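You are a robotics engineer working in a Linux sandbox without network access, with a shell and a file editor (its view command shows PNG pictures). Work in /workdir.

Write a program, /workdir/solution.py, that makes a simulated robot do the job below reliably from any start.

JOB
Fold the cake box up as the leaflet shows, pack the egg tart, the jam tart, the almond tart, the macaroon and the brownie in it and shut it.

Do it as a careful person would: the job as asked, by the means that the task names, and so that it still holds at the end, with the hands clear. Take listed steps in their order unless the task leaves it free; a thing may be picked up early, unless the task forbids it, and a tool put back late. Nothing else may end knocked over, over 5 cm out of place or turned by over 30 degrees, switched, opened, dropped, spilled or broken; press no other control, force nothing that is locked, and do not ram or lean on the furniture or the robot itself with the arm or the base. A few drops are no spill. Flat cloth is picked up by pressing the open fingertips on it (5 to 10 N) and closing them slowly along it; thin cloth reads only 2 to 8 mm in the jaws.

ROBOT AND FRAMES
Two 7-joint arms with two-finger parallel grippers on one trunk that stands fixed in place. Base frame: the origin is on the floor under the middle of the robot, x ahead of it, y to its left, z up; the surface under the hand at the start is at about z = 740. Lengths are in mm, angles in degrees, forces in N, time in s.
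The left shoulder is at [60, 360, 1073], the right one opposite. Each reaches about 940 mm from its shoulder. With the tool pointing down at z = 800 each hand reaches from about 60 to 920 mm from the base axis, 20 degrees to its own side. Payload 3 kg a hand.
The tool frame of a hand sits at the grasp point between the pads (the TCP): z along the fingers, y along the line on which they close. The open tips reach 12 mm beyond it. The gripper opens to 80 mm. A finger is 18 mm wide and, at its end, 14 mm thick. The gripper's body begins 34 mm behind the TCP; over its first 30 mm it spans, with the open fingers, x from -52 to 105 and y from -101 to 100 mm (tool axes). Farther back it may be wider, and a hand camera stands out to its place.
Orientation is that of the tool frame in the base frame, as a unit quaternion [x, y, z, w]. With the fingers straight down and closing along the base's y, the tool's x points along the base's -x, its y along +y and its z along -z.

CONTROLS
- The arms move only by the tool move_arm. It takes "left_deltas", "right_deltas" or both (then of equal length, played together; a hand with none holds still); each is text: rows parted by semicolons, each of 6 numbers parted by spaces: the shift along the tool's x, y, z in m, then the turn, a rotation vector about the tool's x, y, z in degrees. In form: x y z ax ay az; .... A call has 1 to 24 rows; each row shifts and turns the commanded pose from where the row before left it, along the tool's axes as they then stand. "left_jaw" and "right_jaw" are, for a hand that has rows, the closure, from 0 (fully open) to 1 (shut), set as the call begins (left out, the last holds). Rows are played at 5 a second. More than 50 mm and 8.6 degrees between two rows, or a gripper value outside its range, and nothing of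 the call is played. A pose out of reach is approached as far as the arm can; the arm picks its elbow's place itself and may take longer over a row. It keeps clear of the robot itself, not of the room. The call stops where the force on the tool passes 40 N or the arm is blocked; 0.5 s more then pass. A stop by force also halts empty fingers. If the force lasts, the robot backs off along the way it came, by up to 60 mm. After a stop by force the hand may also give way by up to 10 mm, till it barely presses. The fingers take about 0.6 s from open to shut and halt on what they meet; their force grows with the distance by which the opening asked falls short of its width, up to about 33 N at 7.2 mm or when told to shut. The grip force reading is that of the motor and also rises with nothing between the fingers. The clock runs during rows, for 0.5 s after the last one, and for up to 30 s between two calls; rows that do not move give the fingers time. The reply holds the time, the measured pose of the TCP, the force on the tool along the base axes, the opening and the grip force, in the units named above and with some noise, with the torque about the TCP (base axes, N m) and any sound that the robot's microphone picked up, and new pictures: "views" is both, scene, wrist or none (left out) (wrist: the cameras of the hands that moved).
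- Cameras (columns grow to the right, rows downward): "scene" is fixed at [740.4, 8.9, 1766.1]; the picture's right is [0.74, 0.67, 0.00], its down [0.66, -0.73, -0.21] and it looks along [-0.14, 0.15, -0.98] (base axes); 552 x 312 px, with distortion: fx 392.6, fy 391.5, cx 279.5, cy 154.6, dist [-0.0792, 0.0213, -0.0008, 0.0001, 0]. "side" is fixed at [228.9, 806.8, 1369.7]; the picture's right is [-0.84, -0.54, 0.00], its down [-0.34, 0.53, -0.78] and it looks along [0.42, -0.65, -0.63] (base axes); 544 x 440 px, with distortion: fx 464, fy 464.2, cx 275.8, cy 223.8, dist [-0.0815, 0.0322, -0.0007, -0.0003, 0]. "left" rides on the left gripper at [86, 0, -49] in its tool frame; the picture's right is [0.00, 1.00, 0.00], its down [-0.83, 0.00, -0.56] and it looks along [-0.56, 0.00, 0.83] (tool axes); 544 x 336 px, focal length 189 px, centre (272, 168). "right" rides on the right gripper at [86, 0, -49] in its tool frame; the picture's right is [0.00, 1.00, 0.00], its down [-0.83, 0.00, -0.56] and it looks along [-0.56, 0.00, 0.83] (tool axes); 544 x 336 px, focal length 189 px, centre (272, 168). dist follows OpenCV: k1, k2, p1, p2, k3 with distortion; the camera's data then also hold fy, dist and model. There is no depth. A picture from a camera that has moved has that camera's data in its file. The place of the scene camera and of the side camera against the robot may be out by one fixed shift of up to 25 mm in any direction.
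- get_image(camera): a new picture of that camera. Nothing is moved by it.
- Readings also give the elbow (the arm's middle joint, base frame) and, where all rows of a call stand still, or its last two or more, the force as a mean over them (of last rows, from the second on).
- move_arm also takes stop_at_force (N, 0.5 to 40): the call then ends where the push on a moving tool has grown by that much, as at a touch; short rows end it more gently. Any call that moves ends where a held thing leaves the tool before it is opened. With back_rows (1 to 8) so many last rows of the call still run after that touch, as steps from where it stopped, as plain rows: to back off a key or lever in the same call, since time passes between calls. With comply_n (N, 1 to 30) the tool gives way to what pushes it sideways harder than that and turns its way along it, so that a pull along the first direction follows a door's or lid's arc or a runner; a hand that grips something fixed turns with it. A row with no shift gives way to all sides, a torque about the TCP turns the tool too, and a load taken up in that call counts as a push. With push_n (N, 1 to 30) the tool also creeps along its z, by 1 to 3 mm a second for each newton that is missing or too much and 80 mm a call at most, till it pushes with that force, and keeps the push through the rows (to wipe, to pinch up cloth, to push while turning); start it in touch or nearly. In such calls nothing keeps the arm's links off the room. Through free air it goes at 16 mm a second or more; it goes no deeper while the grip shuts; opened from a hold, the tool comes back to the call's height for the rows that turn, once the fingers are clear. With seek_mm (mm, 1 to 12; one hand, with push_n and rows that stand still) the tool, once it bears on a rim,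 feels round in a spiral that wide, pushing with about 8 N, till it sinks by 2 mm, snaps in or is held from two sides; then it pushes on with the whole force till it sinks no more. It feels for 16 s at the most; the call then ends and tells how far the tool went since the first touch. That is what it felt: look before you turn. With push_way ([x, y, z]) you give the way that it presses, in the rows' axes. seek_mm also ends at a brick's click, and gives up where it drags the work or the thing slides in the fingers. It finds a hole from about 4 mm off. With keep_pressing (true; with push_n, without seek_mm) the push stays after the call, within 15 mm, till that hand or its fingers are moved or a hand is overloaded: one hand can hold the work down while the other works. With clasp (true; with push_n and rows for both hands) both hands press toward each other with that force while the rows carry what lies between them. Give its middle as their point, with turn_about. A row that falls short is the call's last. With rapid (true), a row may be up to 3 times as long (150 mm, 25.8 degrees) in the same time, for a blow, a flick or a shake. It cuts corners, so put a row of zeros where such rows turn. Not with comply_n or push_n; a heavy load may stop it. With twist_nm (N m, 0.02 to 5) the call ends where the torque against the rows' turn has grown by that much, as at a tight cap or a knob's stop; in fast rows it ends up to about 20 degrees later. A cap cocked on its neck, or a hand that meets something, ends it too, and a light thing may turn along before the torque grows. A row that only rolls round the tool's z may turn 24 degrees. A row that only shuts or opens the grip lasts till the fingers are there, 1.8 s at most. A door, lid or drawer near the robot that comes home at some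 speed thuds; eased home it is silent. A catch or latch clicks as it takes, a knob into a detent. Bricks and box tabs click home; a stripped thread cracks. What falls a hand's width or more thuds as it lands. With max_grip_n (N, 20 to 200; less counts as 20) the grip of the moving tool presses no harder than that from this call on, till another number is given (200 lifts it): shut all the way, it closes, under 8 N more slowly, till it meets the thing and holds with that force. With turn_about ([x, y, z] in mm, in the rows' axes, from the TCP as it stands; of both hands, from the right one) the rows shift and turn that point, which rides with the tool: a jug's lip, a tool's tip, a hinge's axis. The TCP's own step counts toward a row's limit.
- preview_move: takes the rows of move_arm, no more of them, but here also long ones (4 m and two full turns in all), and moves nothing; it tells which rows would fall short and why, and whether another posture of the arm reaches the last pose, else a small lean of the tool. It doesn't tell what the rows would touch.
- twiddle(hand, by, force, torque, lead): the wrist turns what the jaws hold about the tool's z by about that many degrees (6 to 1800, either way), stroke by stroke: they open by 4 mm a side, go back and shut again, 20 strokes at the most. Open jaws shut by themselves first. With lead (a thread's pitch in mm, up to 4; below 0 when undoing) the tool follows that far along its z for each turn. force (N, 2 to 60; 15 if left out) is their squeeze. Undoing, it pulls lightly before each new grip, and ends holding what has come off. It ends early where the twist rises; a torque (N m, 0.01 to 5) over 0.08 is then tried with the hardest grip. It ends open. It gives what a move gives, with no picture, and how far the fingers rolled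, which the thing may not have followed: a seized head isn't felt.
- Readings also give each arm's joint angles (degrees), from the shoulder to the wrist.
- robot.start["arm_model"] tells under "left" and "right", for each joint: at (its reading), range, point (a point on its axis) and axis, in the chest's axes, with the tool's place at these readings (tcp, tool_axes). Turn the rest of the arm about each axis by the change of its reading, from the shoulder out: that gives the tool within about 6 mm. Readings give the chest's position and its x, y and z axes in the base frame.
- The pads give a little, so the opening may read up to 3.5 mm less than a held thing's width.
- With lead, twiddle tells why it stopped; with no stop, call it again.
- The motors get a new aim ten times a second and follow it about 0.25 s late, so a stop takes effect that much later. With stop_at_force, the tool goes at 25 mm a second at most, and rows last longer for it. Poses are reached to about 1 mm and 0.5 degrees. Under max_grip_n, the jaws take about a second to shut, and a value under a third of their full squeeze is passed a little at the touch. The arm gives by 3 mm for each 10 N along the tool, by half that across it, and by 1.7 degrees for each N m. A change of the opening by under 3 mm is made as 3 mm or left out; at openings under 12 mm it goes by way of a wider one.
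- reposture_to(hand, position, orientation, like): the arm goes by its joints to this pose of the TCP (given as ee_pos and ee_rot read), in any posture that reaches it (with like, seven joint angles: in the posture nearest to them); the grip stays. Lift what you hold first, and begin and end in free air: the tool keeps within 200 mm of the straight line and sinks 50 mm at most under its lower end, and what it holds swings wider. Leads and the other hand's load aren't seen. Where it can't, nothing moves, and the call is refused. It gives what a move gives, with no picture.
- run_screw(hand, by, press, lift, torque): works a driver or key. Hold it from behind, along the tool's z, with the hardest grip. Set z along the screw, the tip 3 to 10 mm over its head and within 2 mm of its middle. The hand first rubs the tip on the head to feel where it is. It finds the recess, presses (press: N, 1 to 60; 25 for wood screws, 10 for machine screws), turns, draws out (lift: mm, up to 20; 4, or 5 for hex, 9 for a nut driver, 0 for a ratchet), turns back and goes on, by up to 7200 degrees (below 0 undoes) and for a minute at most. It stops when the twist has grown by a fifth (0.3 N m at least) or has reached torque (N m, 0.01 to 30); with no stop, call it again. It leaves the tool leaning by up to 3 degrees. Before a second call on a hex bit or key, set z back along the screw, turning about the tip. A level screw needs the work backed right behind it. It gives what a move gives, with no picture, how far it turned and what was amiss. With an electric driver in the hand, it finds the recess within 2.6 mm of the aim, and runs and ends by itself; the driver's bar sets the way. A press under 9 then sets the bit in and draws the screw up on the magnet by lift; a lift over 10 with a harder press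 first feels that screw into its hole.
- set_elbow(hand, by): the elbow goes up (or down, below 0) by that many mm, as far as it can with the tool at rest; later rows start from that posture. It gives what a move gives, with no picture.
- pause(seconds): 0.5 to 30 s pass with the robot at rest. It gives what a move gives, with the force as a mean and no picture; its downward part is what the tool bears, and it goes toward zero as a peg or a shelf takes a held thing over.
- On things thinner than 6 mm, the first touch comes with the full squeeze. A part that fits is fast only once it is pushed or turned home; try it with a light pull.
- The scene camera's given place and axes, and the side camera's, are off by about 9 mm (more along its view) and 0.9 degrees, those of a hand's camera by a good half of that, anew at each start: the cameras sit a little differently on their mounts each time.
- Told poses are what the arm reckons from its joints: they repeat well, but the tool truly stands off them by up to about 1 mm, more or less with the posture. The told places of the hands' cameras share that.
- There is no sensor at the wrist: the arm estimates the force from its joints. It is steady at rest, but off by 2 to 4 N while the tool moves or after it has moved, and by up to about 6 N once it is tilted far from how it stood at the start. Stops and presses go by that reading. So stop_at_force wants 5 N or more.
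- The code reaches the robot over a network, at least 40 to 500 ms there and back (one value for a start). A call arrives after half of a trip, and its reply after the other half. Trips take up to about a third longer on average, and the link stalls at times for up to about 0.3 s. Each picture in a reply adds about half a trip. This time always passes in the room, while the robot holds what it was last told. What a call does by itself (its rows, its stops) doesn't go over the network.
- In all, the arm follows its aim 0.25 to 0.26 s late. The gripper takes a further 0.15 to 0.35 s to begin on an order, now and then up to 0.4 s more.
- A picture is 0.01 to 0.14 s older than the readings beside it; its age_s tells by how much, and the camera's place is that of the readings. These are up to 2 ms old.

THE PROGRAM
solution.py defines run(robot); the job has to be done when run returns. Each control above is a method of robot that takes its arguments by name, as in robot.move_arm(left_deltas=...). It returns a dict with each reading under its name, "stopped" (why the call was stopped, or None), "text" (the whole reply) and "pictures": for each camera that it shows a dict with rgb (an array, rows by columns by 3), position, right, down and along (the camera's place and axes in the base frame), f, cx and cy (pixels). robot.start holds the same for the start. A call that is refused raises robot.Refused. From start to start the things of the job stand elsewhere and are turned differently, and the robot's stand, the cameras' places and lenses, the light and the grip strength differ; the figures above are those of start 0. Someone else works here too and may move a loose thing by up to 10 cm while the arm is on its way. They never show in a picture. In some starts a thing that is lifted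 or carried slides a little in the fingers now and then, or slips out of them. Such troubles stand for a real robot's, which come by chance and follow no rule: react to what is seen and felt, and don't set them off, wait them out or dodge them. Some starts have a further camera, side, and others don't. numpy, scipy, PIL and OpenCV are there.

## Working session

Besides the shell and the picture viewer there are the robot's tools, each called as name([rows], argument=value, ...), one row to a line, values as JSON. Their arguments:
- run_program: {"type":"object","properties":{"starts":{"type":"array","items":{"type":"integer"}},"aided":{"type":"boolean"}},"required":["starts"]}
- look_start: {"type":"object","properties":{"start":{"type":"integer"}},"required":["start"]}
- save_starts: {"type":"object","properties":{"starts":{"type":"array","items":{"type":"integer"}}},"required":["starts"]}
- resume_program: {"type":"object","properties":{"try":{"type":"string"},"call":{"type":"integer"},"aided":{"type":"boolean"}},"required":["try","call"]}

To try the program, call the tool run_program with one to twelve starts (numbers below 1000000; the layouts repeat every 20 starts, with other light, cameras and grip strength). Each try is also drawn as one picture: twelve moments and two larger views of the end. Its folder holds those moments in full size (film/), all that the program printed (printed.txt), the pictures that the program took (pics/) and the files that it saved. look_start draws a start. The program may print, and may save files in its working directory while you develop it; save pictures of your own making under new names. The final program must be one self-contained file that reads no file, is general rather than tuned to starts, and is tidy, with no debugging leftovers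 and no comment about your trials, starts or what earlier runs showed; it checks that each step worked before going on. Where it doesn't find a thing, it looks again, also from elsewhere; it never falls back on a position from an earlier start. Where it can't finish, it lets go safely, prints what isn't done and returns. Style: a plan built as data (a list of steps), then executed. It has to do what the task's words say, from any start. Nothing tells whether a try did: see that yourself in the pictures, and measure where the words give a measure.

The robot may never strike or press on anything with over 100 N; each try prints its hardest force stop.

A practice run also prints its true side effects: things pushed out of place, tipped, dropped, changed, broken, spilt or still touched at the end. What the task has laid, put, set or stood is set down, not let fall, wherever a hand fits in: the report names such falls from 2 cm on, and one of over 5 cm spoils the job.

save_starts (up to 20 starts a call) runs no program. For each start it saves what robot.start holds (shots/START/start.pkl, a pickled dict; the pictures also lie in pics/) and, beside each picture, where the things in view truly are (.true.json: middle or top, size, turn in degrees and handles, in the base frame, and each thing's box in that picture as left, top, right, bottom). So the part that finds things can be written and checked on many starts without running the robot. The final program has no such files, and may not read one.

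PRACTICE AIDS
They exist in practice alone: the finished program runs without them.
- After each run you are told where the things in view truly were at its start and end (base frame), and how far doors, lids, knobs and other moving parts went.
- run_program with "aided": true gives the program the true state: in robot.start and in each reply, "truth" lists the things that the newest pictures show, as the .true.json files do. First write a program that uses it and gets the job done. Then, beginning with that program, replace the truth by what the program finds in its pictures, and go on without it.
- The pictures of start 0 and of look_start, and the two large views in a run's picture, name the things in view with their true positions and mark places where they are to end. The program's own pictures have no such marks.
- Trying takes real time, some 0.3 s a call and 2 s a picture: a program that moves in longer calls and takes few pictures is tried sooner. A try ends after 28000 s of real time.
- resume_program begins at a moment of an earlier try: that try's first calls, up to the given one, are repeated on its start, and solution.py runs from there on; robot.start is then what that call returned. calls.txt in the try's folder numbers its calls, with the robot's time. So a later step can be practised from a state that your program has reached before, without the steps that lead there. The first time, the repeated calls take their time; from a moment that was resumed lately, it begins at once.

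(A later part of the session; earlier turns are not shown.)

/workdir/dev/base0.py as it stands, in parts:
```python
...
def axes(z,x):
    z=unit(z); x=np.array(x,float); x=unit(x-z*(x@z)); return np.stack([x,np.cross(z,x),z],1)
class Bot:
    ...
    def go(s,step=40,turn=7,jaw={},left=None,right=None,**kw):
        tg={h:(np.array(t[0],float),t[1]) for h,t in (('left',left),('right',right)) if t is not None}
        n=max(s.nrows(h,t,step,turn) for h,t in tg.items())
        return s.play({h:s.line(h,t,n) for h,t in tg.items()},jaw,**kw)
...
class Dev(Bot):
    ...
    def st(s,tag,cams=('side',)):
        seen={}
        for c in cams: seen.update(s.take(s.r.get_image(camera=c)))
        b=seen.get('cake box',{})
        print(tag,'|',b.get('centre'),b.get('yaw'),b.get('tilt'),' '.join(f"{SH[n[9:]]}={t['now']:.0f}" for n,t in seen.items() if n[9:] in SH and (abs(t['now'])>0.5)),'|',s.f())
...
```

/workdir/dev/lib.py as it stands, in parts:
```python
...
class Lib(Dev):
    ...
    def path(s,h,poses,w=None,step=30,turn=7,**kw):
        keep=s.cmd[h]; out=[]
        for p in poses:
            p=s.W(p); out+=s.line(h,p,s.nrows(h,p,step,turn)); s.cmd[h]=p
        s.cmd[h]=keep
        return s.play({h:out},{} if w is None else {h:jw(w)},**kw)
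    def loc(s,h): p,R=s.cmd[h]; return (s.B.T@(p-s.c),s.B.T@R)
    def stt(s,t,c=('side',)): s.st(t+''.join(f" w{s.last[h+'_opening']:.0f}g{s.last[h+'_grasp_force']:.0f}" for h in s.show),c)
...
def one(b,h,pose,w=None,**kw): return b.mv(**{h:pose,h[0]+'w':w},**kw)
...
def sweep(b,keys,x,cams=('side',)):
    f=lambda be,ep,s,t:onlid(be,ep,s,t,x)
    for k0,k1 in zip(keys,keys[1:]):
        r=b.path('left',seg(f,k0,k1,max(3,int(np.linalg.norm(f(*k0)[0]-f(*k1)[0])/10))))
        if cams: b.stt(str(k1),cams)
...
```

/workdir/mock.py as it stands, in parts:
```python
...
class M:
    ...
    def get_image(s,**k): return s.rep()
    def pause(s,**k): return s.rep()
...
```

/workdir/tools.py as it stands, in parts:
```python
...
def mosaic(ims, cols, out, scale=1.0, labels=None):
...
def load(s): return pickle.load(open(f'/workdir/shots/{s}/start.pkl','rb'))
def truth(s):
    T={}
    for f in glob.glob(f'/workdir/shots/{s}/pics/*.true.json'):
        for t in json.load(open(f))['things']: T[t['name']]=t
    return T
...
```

View /workdir/start0/pics/000_side.png

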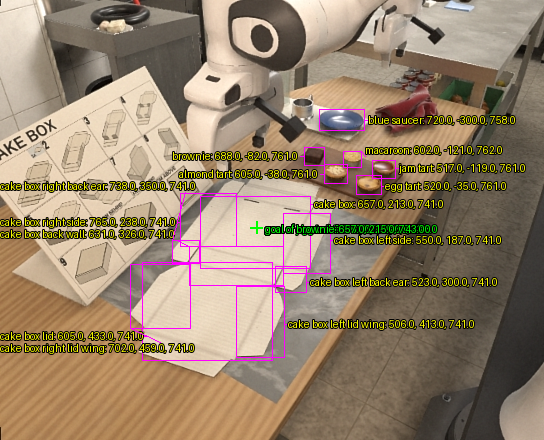

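```bash
cd /workdir; tail -22 runs/039_start10/calls.txt; python3 - <<'E'
from tools import *
T=truth(10)
for k in ('cake box','cake box lid','cake box lid flap','egg tart','brownie','macaroon'): print(T[k])
print([k for k in T])
E
cat > dev/e26.py <<'E'
def run(robot):
    b=Lib(robot); b.show=('left',); xf=-30; one(b,'left',b.loc('left'),0)
    b.stt('start'); 
    def rel():
        sweep(b,[(90,180,110,40),(90,170,110,40),(90,160,110,40),(90,150,110,45),(90,140,110,50)],xf)
    def shut():
        sweep(b,[(90,140,110,50),(90,160,110,40),(90,181,110,40)],xf,()); b.stt('shut')
    rel(); shut()
    for i in range(3): robot.pause(seconds=30)
    rel()
E
./mk e26
```

```text
481 721.9 s get_image
482 723.5 s move_arm
483 723.9 s get_image
484 724.4 s get_image
485 725.9 s move_arm
486 726.3 s get_image
487 726.7 s get_image
488 728.2 s move_arm
489 728.6 s get_image
490 729.1 s get_image
491 730.6 s move_arm
492 730.9 s get_image
493 731.4 s get_image
494 732.8 s move_arm
495 733.1 s get_image
496 733.5 s get_image
497 735.5 s move_arm
498 735.8 s get_image
499 736.2 s get_image
500 738.6 s move_arm
501 738.9 s get_image
502 739.3 s get_image
{'name': 'cake box', 'centre': [660.0, 58.0, 741.0], 'size': [173.0, 183.0, 3.0], 'yaw': 0.0, 'tilt': 0, 'foot_top_z': [740.0, 743.0], 'box': [150, 51, 258, 142]}
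{'name': 'cake box lid', 'centre': [662.0, 285.0, 741.0], 'moves': 'turns', 'axis': [1.0, -0.01, 0.0], 'pivot': [661.0, 198.0, 741.0], 'now': 0.0, 'shut_open': [90.0, 0.0], 'box': [280, 55, 381, 141]}
mock ok 11 callsTraceback (most recent call last):
  File "<stdin>", line 3, in <module>
KeyError: 'cake box lid flap'
```

resume_program(try="039_start10", call=493, aided=true)

```text
start 10: the program ran to its end; ended at 842 s after 25 calls; force stops 1, the hardest at 47 N; side effects: none; picture: runs/040_start10/film.png
truly, at the start (base frame, mm): cake box middle [660.0, 58.0, 741.0], turned 0.0 degrees; egg tart middle [615.0, -188.0, 761.0], turned -90.0 degrees; cake box inside top [660.0, 60.0, 743.0], turned 0.0 degrees; jam tart middle [615.0, -272.0, 761.0], turned -86.0 degrees; almond tart middle [700.0, -188.0, 761.0], turned -82.0 degrees; macaroon middle [700.0, -272.0, 762.0], turned -78.0 degrees; brownie middle [785.0, -230.0, 761.0], turned -74.0 degrees; brown pastry board middle [700.0, -230.0, 745.0], turned -90.0 degrees; cake box back wall middle [661.0, 174.0, 741.0], turned to -0.0 degrees (shut 90.0, open 0.0); cake box left back ear middle [551.0, 175.0, 741.0], turned to 0.0 degrees (shut 90.0, open 0.0); cake box lid middle [662.0, 285.0, 741.0], turned to 0.0 degrees (shut 90.0, open 0.0); cake box right back ear middle [772.0, 173.0, 741.0], turned to 0.0 degrees (shut 90.0, open 0.0); cake box left lid wing middle [561.0, 289.0, 741.0], turned to 0.0 degrees (shut 90.0, open 0.0); red napkin middle [668.0, -627.0, 768.0], its own corners [[647.0, -597.0, 741.0], [666.0, -751.0, 741.0], [764.0, -563.0, 767.0], [682.0, -478.0, 749.0]], 21% lying open; cake box left side middle [550.0, 59.0, 741.0], turned to 0.0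 degrees (shut 90.0, open 0.0); cake box right lid wing middle [763.0, 287.0, 741.0], turned to 0.0 degrees (shut 90.0, open 0.0)
truly, at the end (base frame, mm): cake box middle [602.0, 101.0, 742.0], turned 0.0 degrees; egg tart middle [615.0, -188.0, 761.0], turned -90.0 degrees; cake box inside top [602.0, 103.0, 743.0], turned 0.0 degrees; jam tart middle [615.0, -272.0, 761.0], turned -86.0 degrees; almond tart middle [700.0, -188.0, 761.0], turned -82.0 degrees; macaroon middle [700.0, -272.0, 762.0], turned -78.0 degrees; brownie middle [785.0, -230.0, 761.0], turned -74.0 degrees; cake box left side middle [516.0, 101.0, 766.0], turned to 90.8 degrees (shut 90.0, open 0.0); cake box left back ear middle [543.0, 192.0, 765.0], turned to 85.2 degrees (shut 90.0, open 0.0); cake box wall top middle [602.0, 13.0, 790.0], turned to 81.4 degrees (shut 90.0, open 0.0); cake box inner wall middle [602.0, 17.0, 767.0], turned to 97.7 degrees (shut 90.0, open 0.0); cake box left front ear middle [545.0, 13.0, 765.0], turned to 89.6 degrees (shut 90.0, open 0.0); cake box front wall middle [602.0, 10.0, 766.0], turned to 89.5 degrees (shut 90.0, open 0.0); cake box right back ear middle [662.0, 194.0, 766.0], turned to 81.3 degrees (shut 90.0, open 0.0); cake box right side middle [689.0, 102.0, 766.0], turned to 88.8 degrees (shut 90.0, open 0.0); cake box back wall middle [602.0, 217.0, 741.0], turned to -0.0 degrees (shut 90.0, open 0.0)
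truly, parts that move: cake box back wall turns from 90 (shut) to 0 (open) degrees: -0 at the start, -1.1 to 0.2 on the way, -0 at the end; cake box left back ear turns from 90 (shut) to 0 (open) degrees: 0 at the start, -23.2 to 165.4 on the way, 85.2 at the end; cake box lid turns from 90 (shut) to 0 (open) degrees: 0 at the start, -0.1 to 0.9 on the way, -0 at the end; cake box right back ear turns from 90 (shut) to 0 (open) degrees: 0 at the start, -13.3 to 158.9 on the way, 81.3 at the end; cake box left lid wing turns from 90 (shut) to 0 (open) degrees: 0 at the start, -0.2 to 0.1 on the way, 0.1 at the end; cake box left side turns from 90 (shut) to 0 (open) degrees: 0 at the start, 0 to 144.8 on the way, 90.8 at the end; cake box right lid wing turns from 90 (shut) to 0 (open) degrees: 0 at the start, -0.1 to 0.1 on the way, 0 at the end; cake box right side turns from 90 (shut) to 0 (open) degrees: 0 at the start, 0 to 141.3 on the way, 88.8 at the end
start w0g34 | [602.0, 101.0, 742.0] 0.0 0 LS=91 WT=81 IW=98 LF=90 FW=90 LB=85 RS=89 RF=90 RB=81 |  e[ 0.   0.  -0.1][ 0. -0. -0.] l[-28.9  -1.1  64.9] F[ 0.8 -1.   0.3]
(90, 170, 110, 40) w0g34 | [602.0, 101.0, 742.0] 0.0 0 LS=91 WT=81 IW=98 LF=90 FW=90 LB=85 RS=89 RF=90 RB=81 |  e[ 0.  -0.7 -0.1][ 0.2 -0.2 -0.3] l[-30.   -8.4  83.8] F[ 1.7 -0.9 -1.5]
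(90, 160, 110, 40) w0g34 | [602.0, 101.0, 742.0] 0.0 0 LS=91 WT=81 IW=98 LF=90 FW=90 LB=85 RS=89 RF=90 RB=81 |  e[-0.8 -0.6  0.2][ 0.2 -0.2 -0.3] l[-30.8  -2.9 101. ] F[ 0.9 -0.5 -0.7]
(90, 150, 110, 45) w0g34 | [602.0, 101.0, 742.0] 0.0 0 LS=91 WT=81 LB=85 IW=98 LF=90 FW=90 RS=89 RB=81 RF=90 |  e[-0.3 -0.7  0.3][ 0.2 -0.3 -0.1] l[-30.3   6.3 116.7] F[ 2.9 -1.3 -1.7]
(90, 140, 110, 50) w0g34 | [602.0, 101.0, 742.0] 0.0 0 LS=91 LB=85 WT=81 IW=98 LF=90 FW=90 RB=81 RS=89 |  e[-0.8 -0.5  0.1][ 0.1 -0.2 -0.2] l[-30.8  18.2 130.5] F[ 2.5 -0.9 -1.8]
shut w0g34 | [602.0, 101.0, 742.0] 0.0 0 LS=91 WT=81 IW=98 LF=90 FW=90 LB=85 RF=90 RS=89 RB=81 |  e[-1.  -0.2  0.6][ 0.2 -0.  -0.3] l[-31.  -10.8  64.9] F[ 1.9 -0.1 -1.5]
(90, 170, 110, 40) w0g34 | [602.0, 101.0, 742.0] 0.0 0 LS=91 WT=81 IW=98 LF=90 FW=90 LB=85 RS=89 RF=90 RB=81 |  e[-1.2 -0.6  0.8][ 0.2 -0.  -0.3] l[-31.2  -8.3  84.7] F[ 1.  -1.4 -1.1]
(90, 160, 110, 40) w0g34 | [602.0, 101.0, 742.0] 0.0 0 LS=91 WT=81 IW=98 LF=90 FW=90 LB=85 RS=89 RF=90 RB=81 |  e[-1.  -0.4  0.8][ 0.2 -0.  -0.3] l[-31.   -2.7 101.6] F[ 1.8 -0.1 -2.2]
(90, 150, 110, 45) w0g34 | [602.0, 101.0, 742.0] 0.0 0 LS=91 WT=81 LB=85 IW=98 LF=90 FW=90 RS=89 RB=81 RF=90 |  e[-0.9 -0.6  0.9][ 0.1 -0.2 -0.4] l[-30.9   6.4 117.3] F[ 1.   0.3 -0.9]
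(90, 140, 110, 50) w0g34 | [602.0, 101.0, 742.0] 0.0 0 LS=91 LB=85 WT=81 IW=98 LF=90 FW=90 RB=81 RS=89 |  e[-0.1 -0.4  1.1][ 0.2 -0.2 -0.2] l[-30.1  18.3 131.5] F[ 1.3 -1.7 -1. ]
```

```bash
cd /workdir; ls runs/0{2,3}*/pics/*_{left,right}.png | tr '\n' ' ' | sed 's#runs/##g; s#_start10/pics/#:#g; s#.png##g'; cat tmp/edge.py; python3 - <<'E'
from tools import *
for s in range(20):
    T=truth(s); st=load(s)
    print(s, T['cake box']['centre'],T['cake box']['yaw'],T['brown pastry board']['centre'],T['brown pastry board']['yaw'],list(st['pictures']),[round(st['pictures'][c]['f']) for c in ('left','right','scene')], np.round(st['left_ee_pos']),np.round(st['right_ee_pos']))
print({k:v for k,v in st['pictures']['left'].items() if k!='rgb'})
print(list(T))
E
```

```text
020:000_left 020:000_right 020:031_left 020:039_left 020:047_left 020:053_left 021:000_left 021:000_right 021:027_left 022:000_left 022:000_right 022:033_left 022:041_left 022:049_left 026:146_left 026:154_left 029:290_right 029:310_right 029:314_right 029:317_right 029:321_right 030:286_right 030:289_right 030:293_right 030:296_right 030:299_right 030:302_right 030:306_right 031:000_left 031:000_right 031:194_right 031:197_right 031:200_right 031:203_right 031:206_right 031:211_right 032:244_right 032:247_right 032:250_right 032:253_right 032:256_right 032:261_right 032:275_right 032:298_right 033:314_right 033:318_left 033:351_left 033:354_left 033:400_left 035:361_left 035:402_left 035:408_left 035:451_left 035:457_left 035:501_left 036:502_left 036:510_left 036:540_right 036:543_right 036:546_right 036:549_right 036:552_right 036:555_right 036:558_right 036:561_right 036:565_right 036:566_left 037:533_right 037:536_right 037:539_right 037:542_right 037:545_right 037:548_right 037:551_right 037:554_right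 037:558_right 037:559_left 038:543_left 038:546_left 038:550_left 038:553_left 038:556_left 038:559_left 038:562_left 039:543_right 039:546_right 039:550_right 039:553_right 039:556_right 039:559_right 039:562_right import sys; sys.path.insert(0,'/workdir')
from tools import *
for s in range(20):
    p=load(s)['pictures']['scene']; T=truth(s)
    im=rect(p,(0,0),0,(280,600),(-450,550),740,0.5).astype(float)
    g=cv2.GaussianBlur(im,(0,0),1); d=np.linalg.norm(g[:,2:]-g[:,:-2],axis=2); ok=(im.sum(2)>0)[:,1:-1]
    d[~ok]=np.nan; m=np.nanmedian(d,0); i=np.nanargmax(m)
    b=T['cake box']; br=T.get('brown pastry board',{}).get('centre')
    ps=np.array([T[n]['centre'] for n in('egg tart','jam tart','almond tart','macaroon','brownie') if n in T])
    print(s,'edge',280+2*(i+1),round(m[i]),'box',b['centre'][:2],b['yaw'],'board',br and br[:2],'pastry x',ps[:,0].min(),ps[:,0].max(),'y',ps[:,1].min(),ps[:,1].max())Traceback (most recent call last):
  File "<stdin>", line 4, in <module>
KeyError: 'brown pastry board'
```

```bash
cd /workdir; python3 tmp/edge.py; python3 - <<'E'
from tools import *
for s in range(20):
    T=truth(s); st=load(s)
    print(s, list(st['pictures']),[round(st['pictures'][c]['f']) for c in ('left','right','scene')], np.round(st['left_ee_pos']),np.round(st['right_ee_pos']),np.round(st['pictures']['scene']['position']))
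print({k:v for k,v in st['pictures']['left'].items() if k!='rgb'})
print(list(T))
ims=[cv2.imread(f'runs/{a}_start10/pics/{b}.png') for a,b in (('031','000_left'),('020','031_left'),('031','211_right'),('032','298_right'),('035','408_left'),('039','562_right'))]
mosaic(ims,2,'tmp/a.png',1.3)
E
```

```text
0 edge 404 26 box [657.0, 213.0] 13.0 board None pastry x 517.0 688.0 y -121.0 -35.0
1 edge 444 36 box [657.0, 222.0] -12.0 board [651.0, -76.0] pastry x 562.0 736.0 y -118.0 -26.0
2 edge 312 47 box [520.0, 210.0] -7.0 board None pastry x 497.0 668.0 y -123.0 -38.0
3 edge 404 50 box [626.0, 154.0] 6.0 board [600.0, -130.0] pastry x 515.0 685.0 y -172.0 -88.0
4 edge 412 39 box [695.0, 115.0] 24.0 board [658.0, -177.0] pastry x 569.0 743.0 y -219.0 -125.0
5 edge 388 40 box [649.0, 260.0] -9.0 board [650.0, -30.0] pastry x 565.0 735.0 y -72.0 12.0
6 edge 394 40 box [656.0, 215.0] 21.0 board [567.0, -97.0] pastry x 477.0 651.0 y -139.0 -44.0
7 edge 342 76 box [730.0, 172.0] -18.0 board [695.0, -125.0] pastry x 607.0 780.0 y -167.0 -78.0
8 edge 398 31 box [580.0, 60.0] -18.0 board [584.0, -229.0] pastry x 499.0 669.0 y -271.0 -185.0
9 edge 468 21 box [663.0, 216.0] -3.0 board [697.0, -74.0] pastry x 609.0 782.0 y -122.0 -33.0
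10 edge 484 21 box [660.0, 58.0] 0.0 board [700.0, -230.0] pastry x 615.0 785.0 y -272.0 -188.0
11 edge 488 47 box [726.0, 272.0] -3.0 board [700.0, -30.0] pastry x 615.0 785.0 y -72.0 12.0
12 edge 342 16 box [612.0, 265.0] 15.0 board [498.0, -60.0] pastry x 413.0 584.0 y -102.0 -14.0
13 edge 340 36 box [622.0, 159.0] 3.0 board None pastry x 463.0 635.0 y -165.0 -76.0
14 edge 404 13 box [598.0, 71.0] 8.0 board [685.0, -221.0] pastry x 601.0 775.0 y -263.0 -170.0
15 edge 396 34 box [637.0, 223.0] -2.0 board None pastry x 547.0 718.0 y -116.0 -30.0
16 edge 404 44 box [696.0, 121.0] -14.0 board [650.0, -180.0] pastry x 565.0 735.0 y -222.0 -138.0
17 edge 382 16 box [558.0, 112.0] -12.0 board [590.0, -179.0] pastry x 503.0 675.0 y -221.0 -133.0
18 edge 474 34 box [716.0, 162.0] 7.0 board [663.0, -171.0] pastry x 578.0 751.0 y -213.0 -123.0
19 edge 386 31 box [644.0, 59.0] 0.0 board None pastry x 523.0 694.0 y -272.0 -186.0
0 ['scene', 'right', 'left', 'side'] [189, 189, 393] [618. 304. 981.] [ 586. -270.  979.] [ 740.    9. 1766.]
1 ['scene', 'right', 'left', 'side'] [189, 189, 393] [561. 280. 974.] [ 656. -197. 1006.] [ 730.   24. 1781.]
2 ['scene', 'right', 'left', 'side'] [189, 189, 393] [ 569.  240. 1012.] [ 542. -256. 1029.] [ 685.  -65. 1748.]
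3 ['scene', 'right', 'left', 'side'] [189, 189, 352] [ 624.  214. 1023.] [ 617. -319. 1009.] [ 371.  -30. 1745.]
4 ['scene', 'right', 'left', 'side'] [189, 189, 322] [ 554.  137. 1059.] [ 514. -317. 1073.] [ 827.  210. 1750.]
5 ['scene', 'right', 'left', 'side'] [189, 189, 310] [ 515.  255. 1035.] [ 592. -199.  993.] [ 783.  288. 1777.]
6 ['scene', 'right', 'left', 'side'] [189, 189, 306] [ 649.  223. 1004.] [ 542. -190.  984.] [ 455. -122. 1792.]
7 ['scene', 'right', 'left', 'side'] [189, 189, 393] [490. 176. 988.] [ 494. -204. 1018.] [ 439.  122. 1804.]
8 ['scene', 'right', 'left', 'side'] [189, 189, 392] [ 479.   75. 1015.] [ 504. -280. 1076.] [ 869.  232. 2071.]
9 ['scene', 'right', 'left', 'side'] [189, 189, 273] [ 617.  251. 1028.] [ 566. -173. 1003.] [ 809.  259. 1735.]
10 ['scene', 'right', 'left', 'side'] [189, 189, 333] [ 646.  182. 1081.] [ 512. -376.  986.] [ 539. -257. 1742.]
11 ['scene', 'right', 'left', 'side'] [189, 189, 290] [ 572.  282. 1078.] [ 550. -202. 1070.] [ 719.  266. 1798.]
12 ['scene', 'right', 'left', 'side'] [189, 189, 263] [ 473.  244. 1082.] [ 646. -136. 1034.] [ 604.  478. 1732.]
13 ['scene', 'right', 'left', 'side'] [189, 189, 393] [ 503.  132. 1013.] [ 561. -339. 1018.] [ 708.   15. 1801.]
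14 ['scene', 'right', 'left', 'side'] [189, 189, 333] [ 572.  192. 1025.] [ 515. -279. 1021.] [ 650.  -84. 1747.]
15 ['scene', 'right', 'left', 'side'] [189, 189, 373] [589. 272. 975.] [ 576. -268. 1018.] [ 652.  345. 2141.]
16 ['scene', 'right', 'left', 'side'] [189, 189, 367] [ 563.  161. 1075.] [ 533. -298. 1044.] [ 694.   -9. 1793.]
17 ['scene', 'right', 'left', 'side'] [189, 189, 350] [556. 139. 984.] [ 523. -245. 1034.] [ 887.   81. 1690.]
18 ['scene', 'right', 'left', 'side'] [189, 189, 346] [568. 150. 992.] [ 588. -371. 1001.] [ 910.  -12. 1777.]
19 ['scene', 'right', 'left', 'side'] [189, 189, 393] [ 602.  126. 1035.] [ 502. -445. 1045.] [ 590. -424. 2105.]
{'position': array([ 516.2,  126. , 1083.9]), 'right': array([-1.4e-03,  1.0e+00, -1.0e-04]), 'down': array([0.8271, 0.0012, 0.562 ]), 'along': array([ 5.620e-01,  6.000e-04, -8.271e-01]), 'f': 189.4, 'cx': 272.0, 'cy': 168.0, 'age_s': 0.041}
['cake box', 'egg tart', 'cake box inside', 'jam tart', 'almond tart', 'macaroon', 'brownie', 'cake box back wall', 'cake box left back ear', 'cake box left side', 'cake box right back ear', 'cake box lid', 'cake box right side', 'red napkin', 'cake box left lid wing', 'cake box front wall']/workdir/tmp/edge.py:7: RuntimeWarning: All-NaN slice encountered
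  d[~ok]=np.nan; m=np.nanmedian(d,0); i=np.nanargmax(m)
```

View /workdir/tmp/a.png

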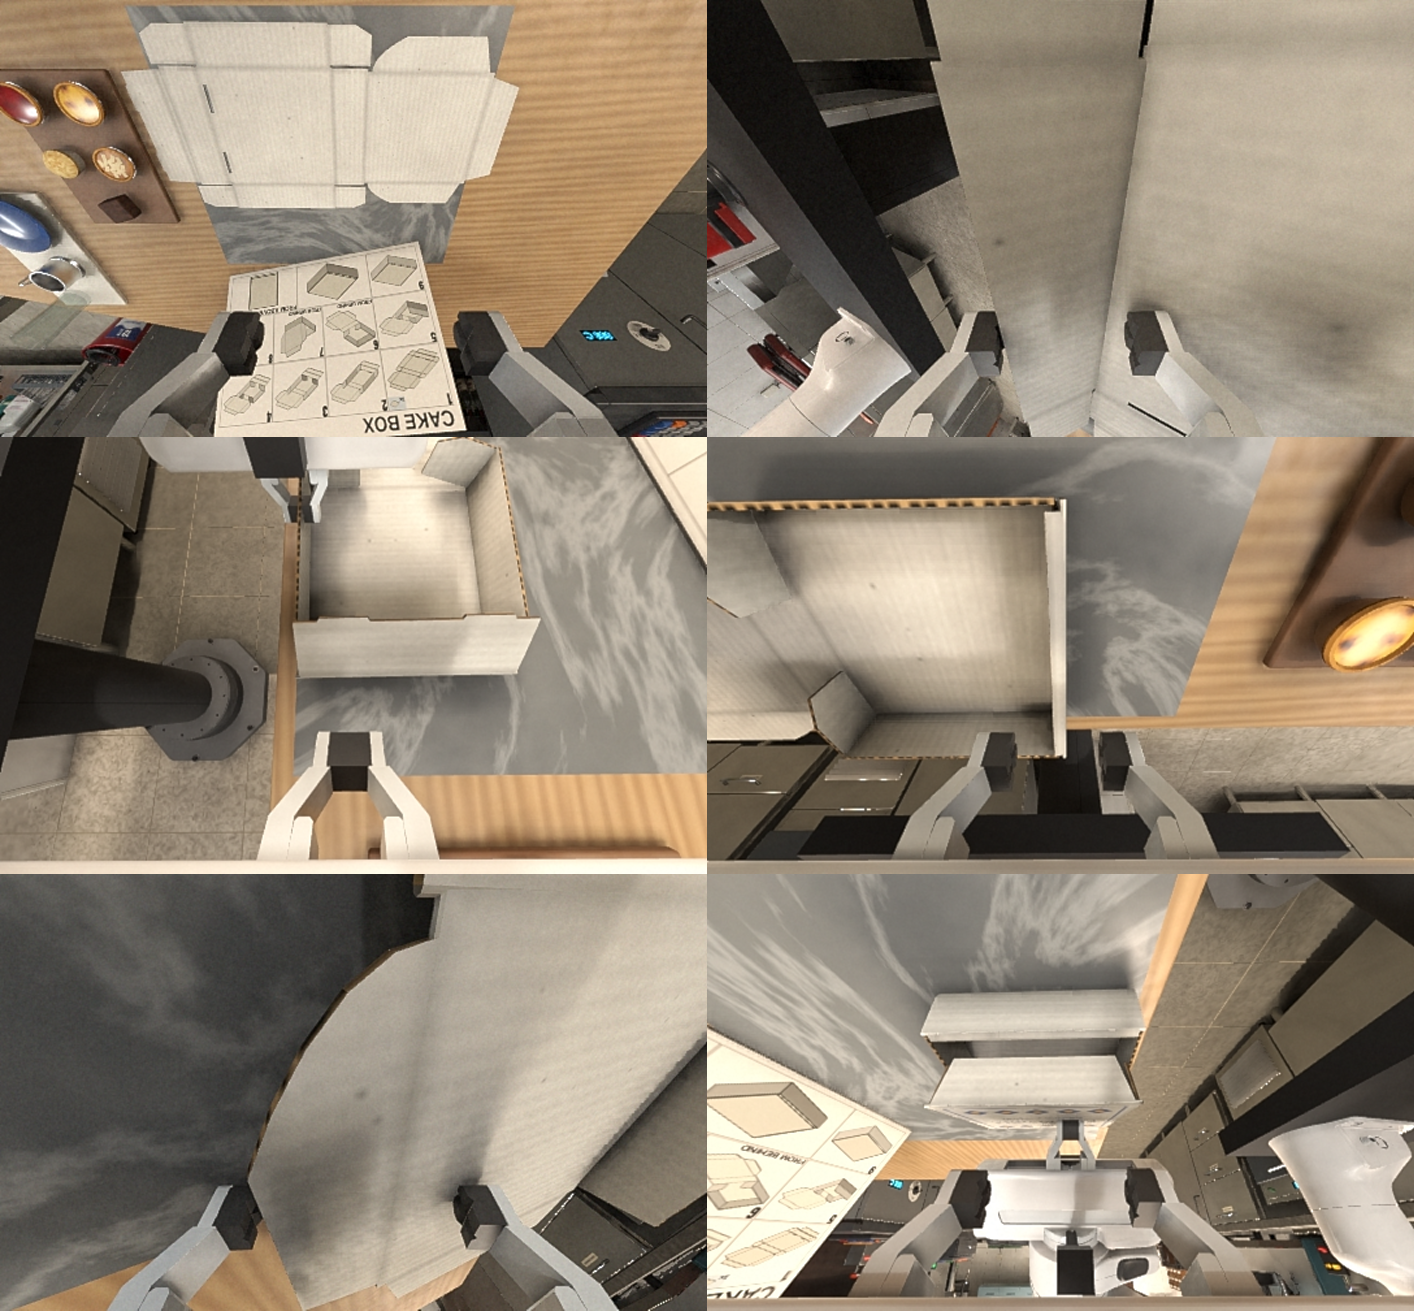

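```bash
cd /workdir; python3 - <<'E'
from tools import *
ims=[np.ascontiguousarray(load(s)['pictures']['left']['rgb'][:,:,::-1]) for s in range(20)]
mosaic(ims,4,'tmp/a.png',0.8,list(range(20)))
ims=[np.ascontiguousarray(load(s)['pictures']['right']['rgb'][:,:,::-1]) for s in range(20)]
mosaic(ims,4,'tmp/b.png',0.8,list(range(20)))
E
```

```text
(no output)
```

View /workdir/tmp/a.png

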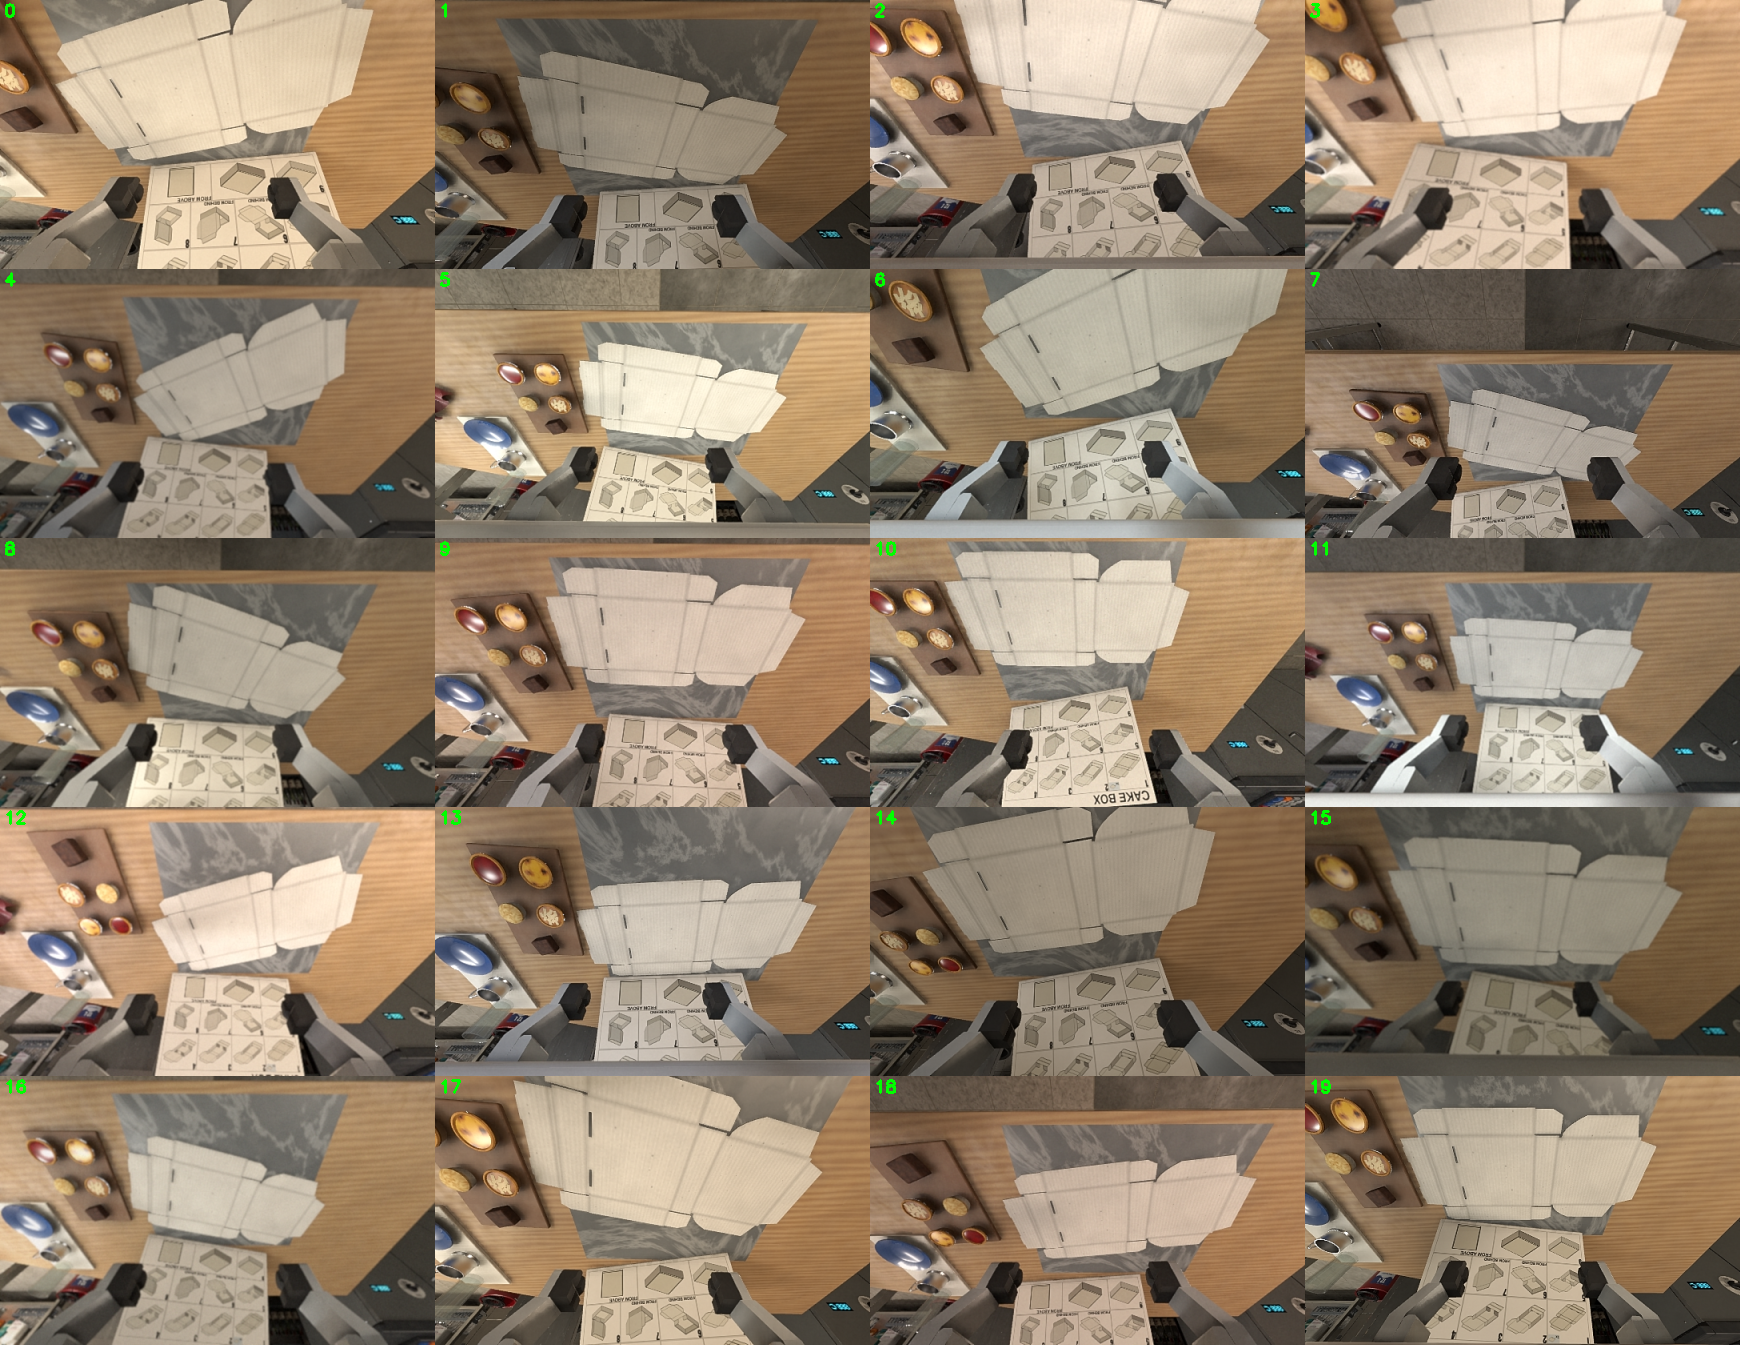

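```bash
cd /workdir; cat > dev/e27.py <<'E'
def view(cam,az,t):
    a,t=np.radians(az),np.radians(t); h=np.array([np.cos(a),np.sin(a),0])
    R=axes(-h*np.sin(t)-Z*np.cos(t),h); return (np.array(cam,float)-R@(86,0,-49),R)
def run(robot):
    b=Lib(robot); c=b.c+b.B@(0,70,0)
    def shot(h,off,az,t):
        b.go(**{h:view(c+off,az,t)}); b.path(h,[b.loc(h)]*2); r=robot.get_image(camera=h); print(h,off,az,t,r['truth'][0],b.last[h+'_joint angles'])
    b.go(right=((480,-380,1000),b.cmd['right'][1]))
    shot('left',(-130,0,270),180,0)
    shot('left',(-60,130,250),90,10)
    shot('left',(-60,-110,250),-90,10)
    shot('left',(-50,-60,170),180,20)
    shot('left',(-50,130,170),180,20)
    b.go(left=((480,450,1000),axes(-Z,-X)))
    shot('right',(-90,-190,260),-90,10)
    shot('right',(-190,-120,270),180,0)
    shot('right',(-80,-330,220),180,15)
E
./mk e27 726 272; ./mk e27 520 210; ./mk e27 660 58
```

```text
MOCK call 14 ['right'] clear (92, 'hand', 'hand') err 8 lim 29 floor (238, 'cam') [array([ 41.,  64.,  12.,  35.,  -4.,  73., -44.])]
MOCK call 15 ['right'] clear (92, 'hand', 'hand') err 8 lim 29 floor (238, 'cam') [array([ 42.,  64.,   9.,  35.,  -1.,  73., -45.])]
MOCK call 16 ['right'] clear (64, 'hand', 'hand') err 8 lim 29 floor (251, 'cam') [array([46., 63., -1., 35.,  0., 81., 46.])]
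MOCK call 17 ['right'] clear (78, 'hand', 'hand') err 7 lim 29 floor (251, 'cam') [array([46., 63., -0., 35.,  0., 81., 46.])]
mock ok 19 calls
mock ok 19 calls
MOCK call 7 ['left'] clear (120, '', '') err 0 lim 3 floor (230, 'cam') [array([ 52.,  19., -27., 112.,  -0.,  55., 116.])]
MOCK call 8 ['left'] clear (120, '', '') err 0 lim 3 floor (230, 'cam') [array([ 52.,  19., -27., 112.,  -0.,  55., 116.])]
mock ok 19 calls
```

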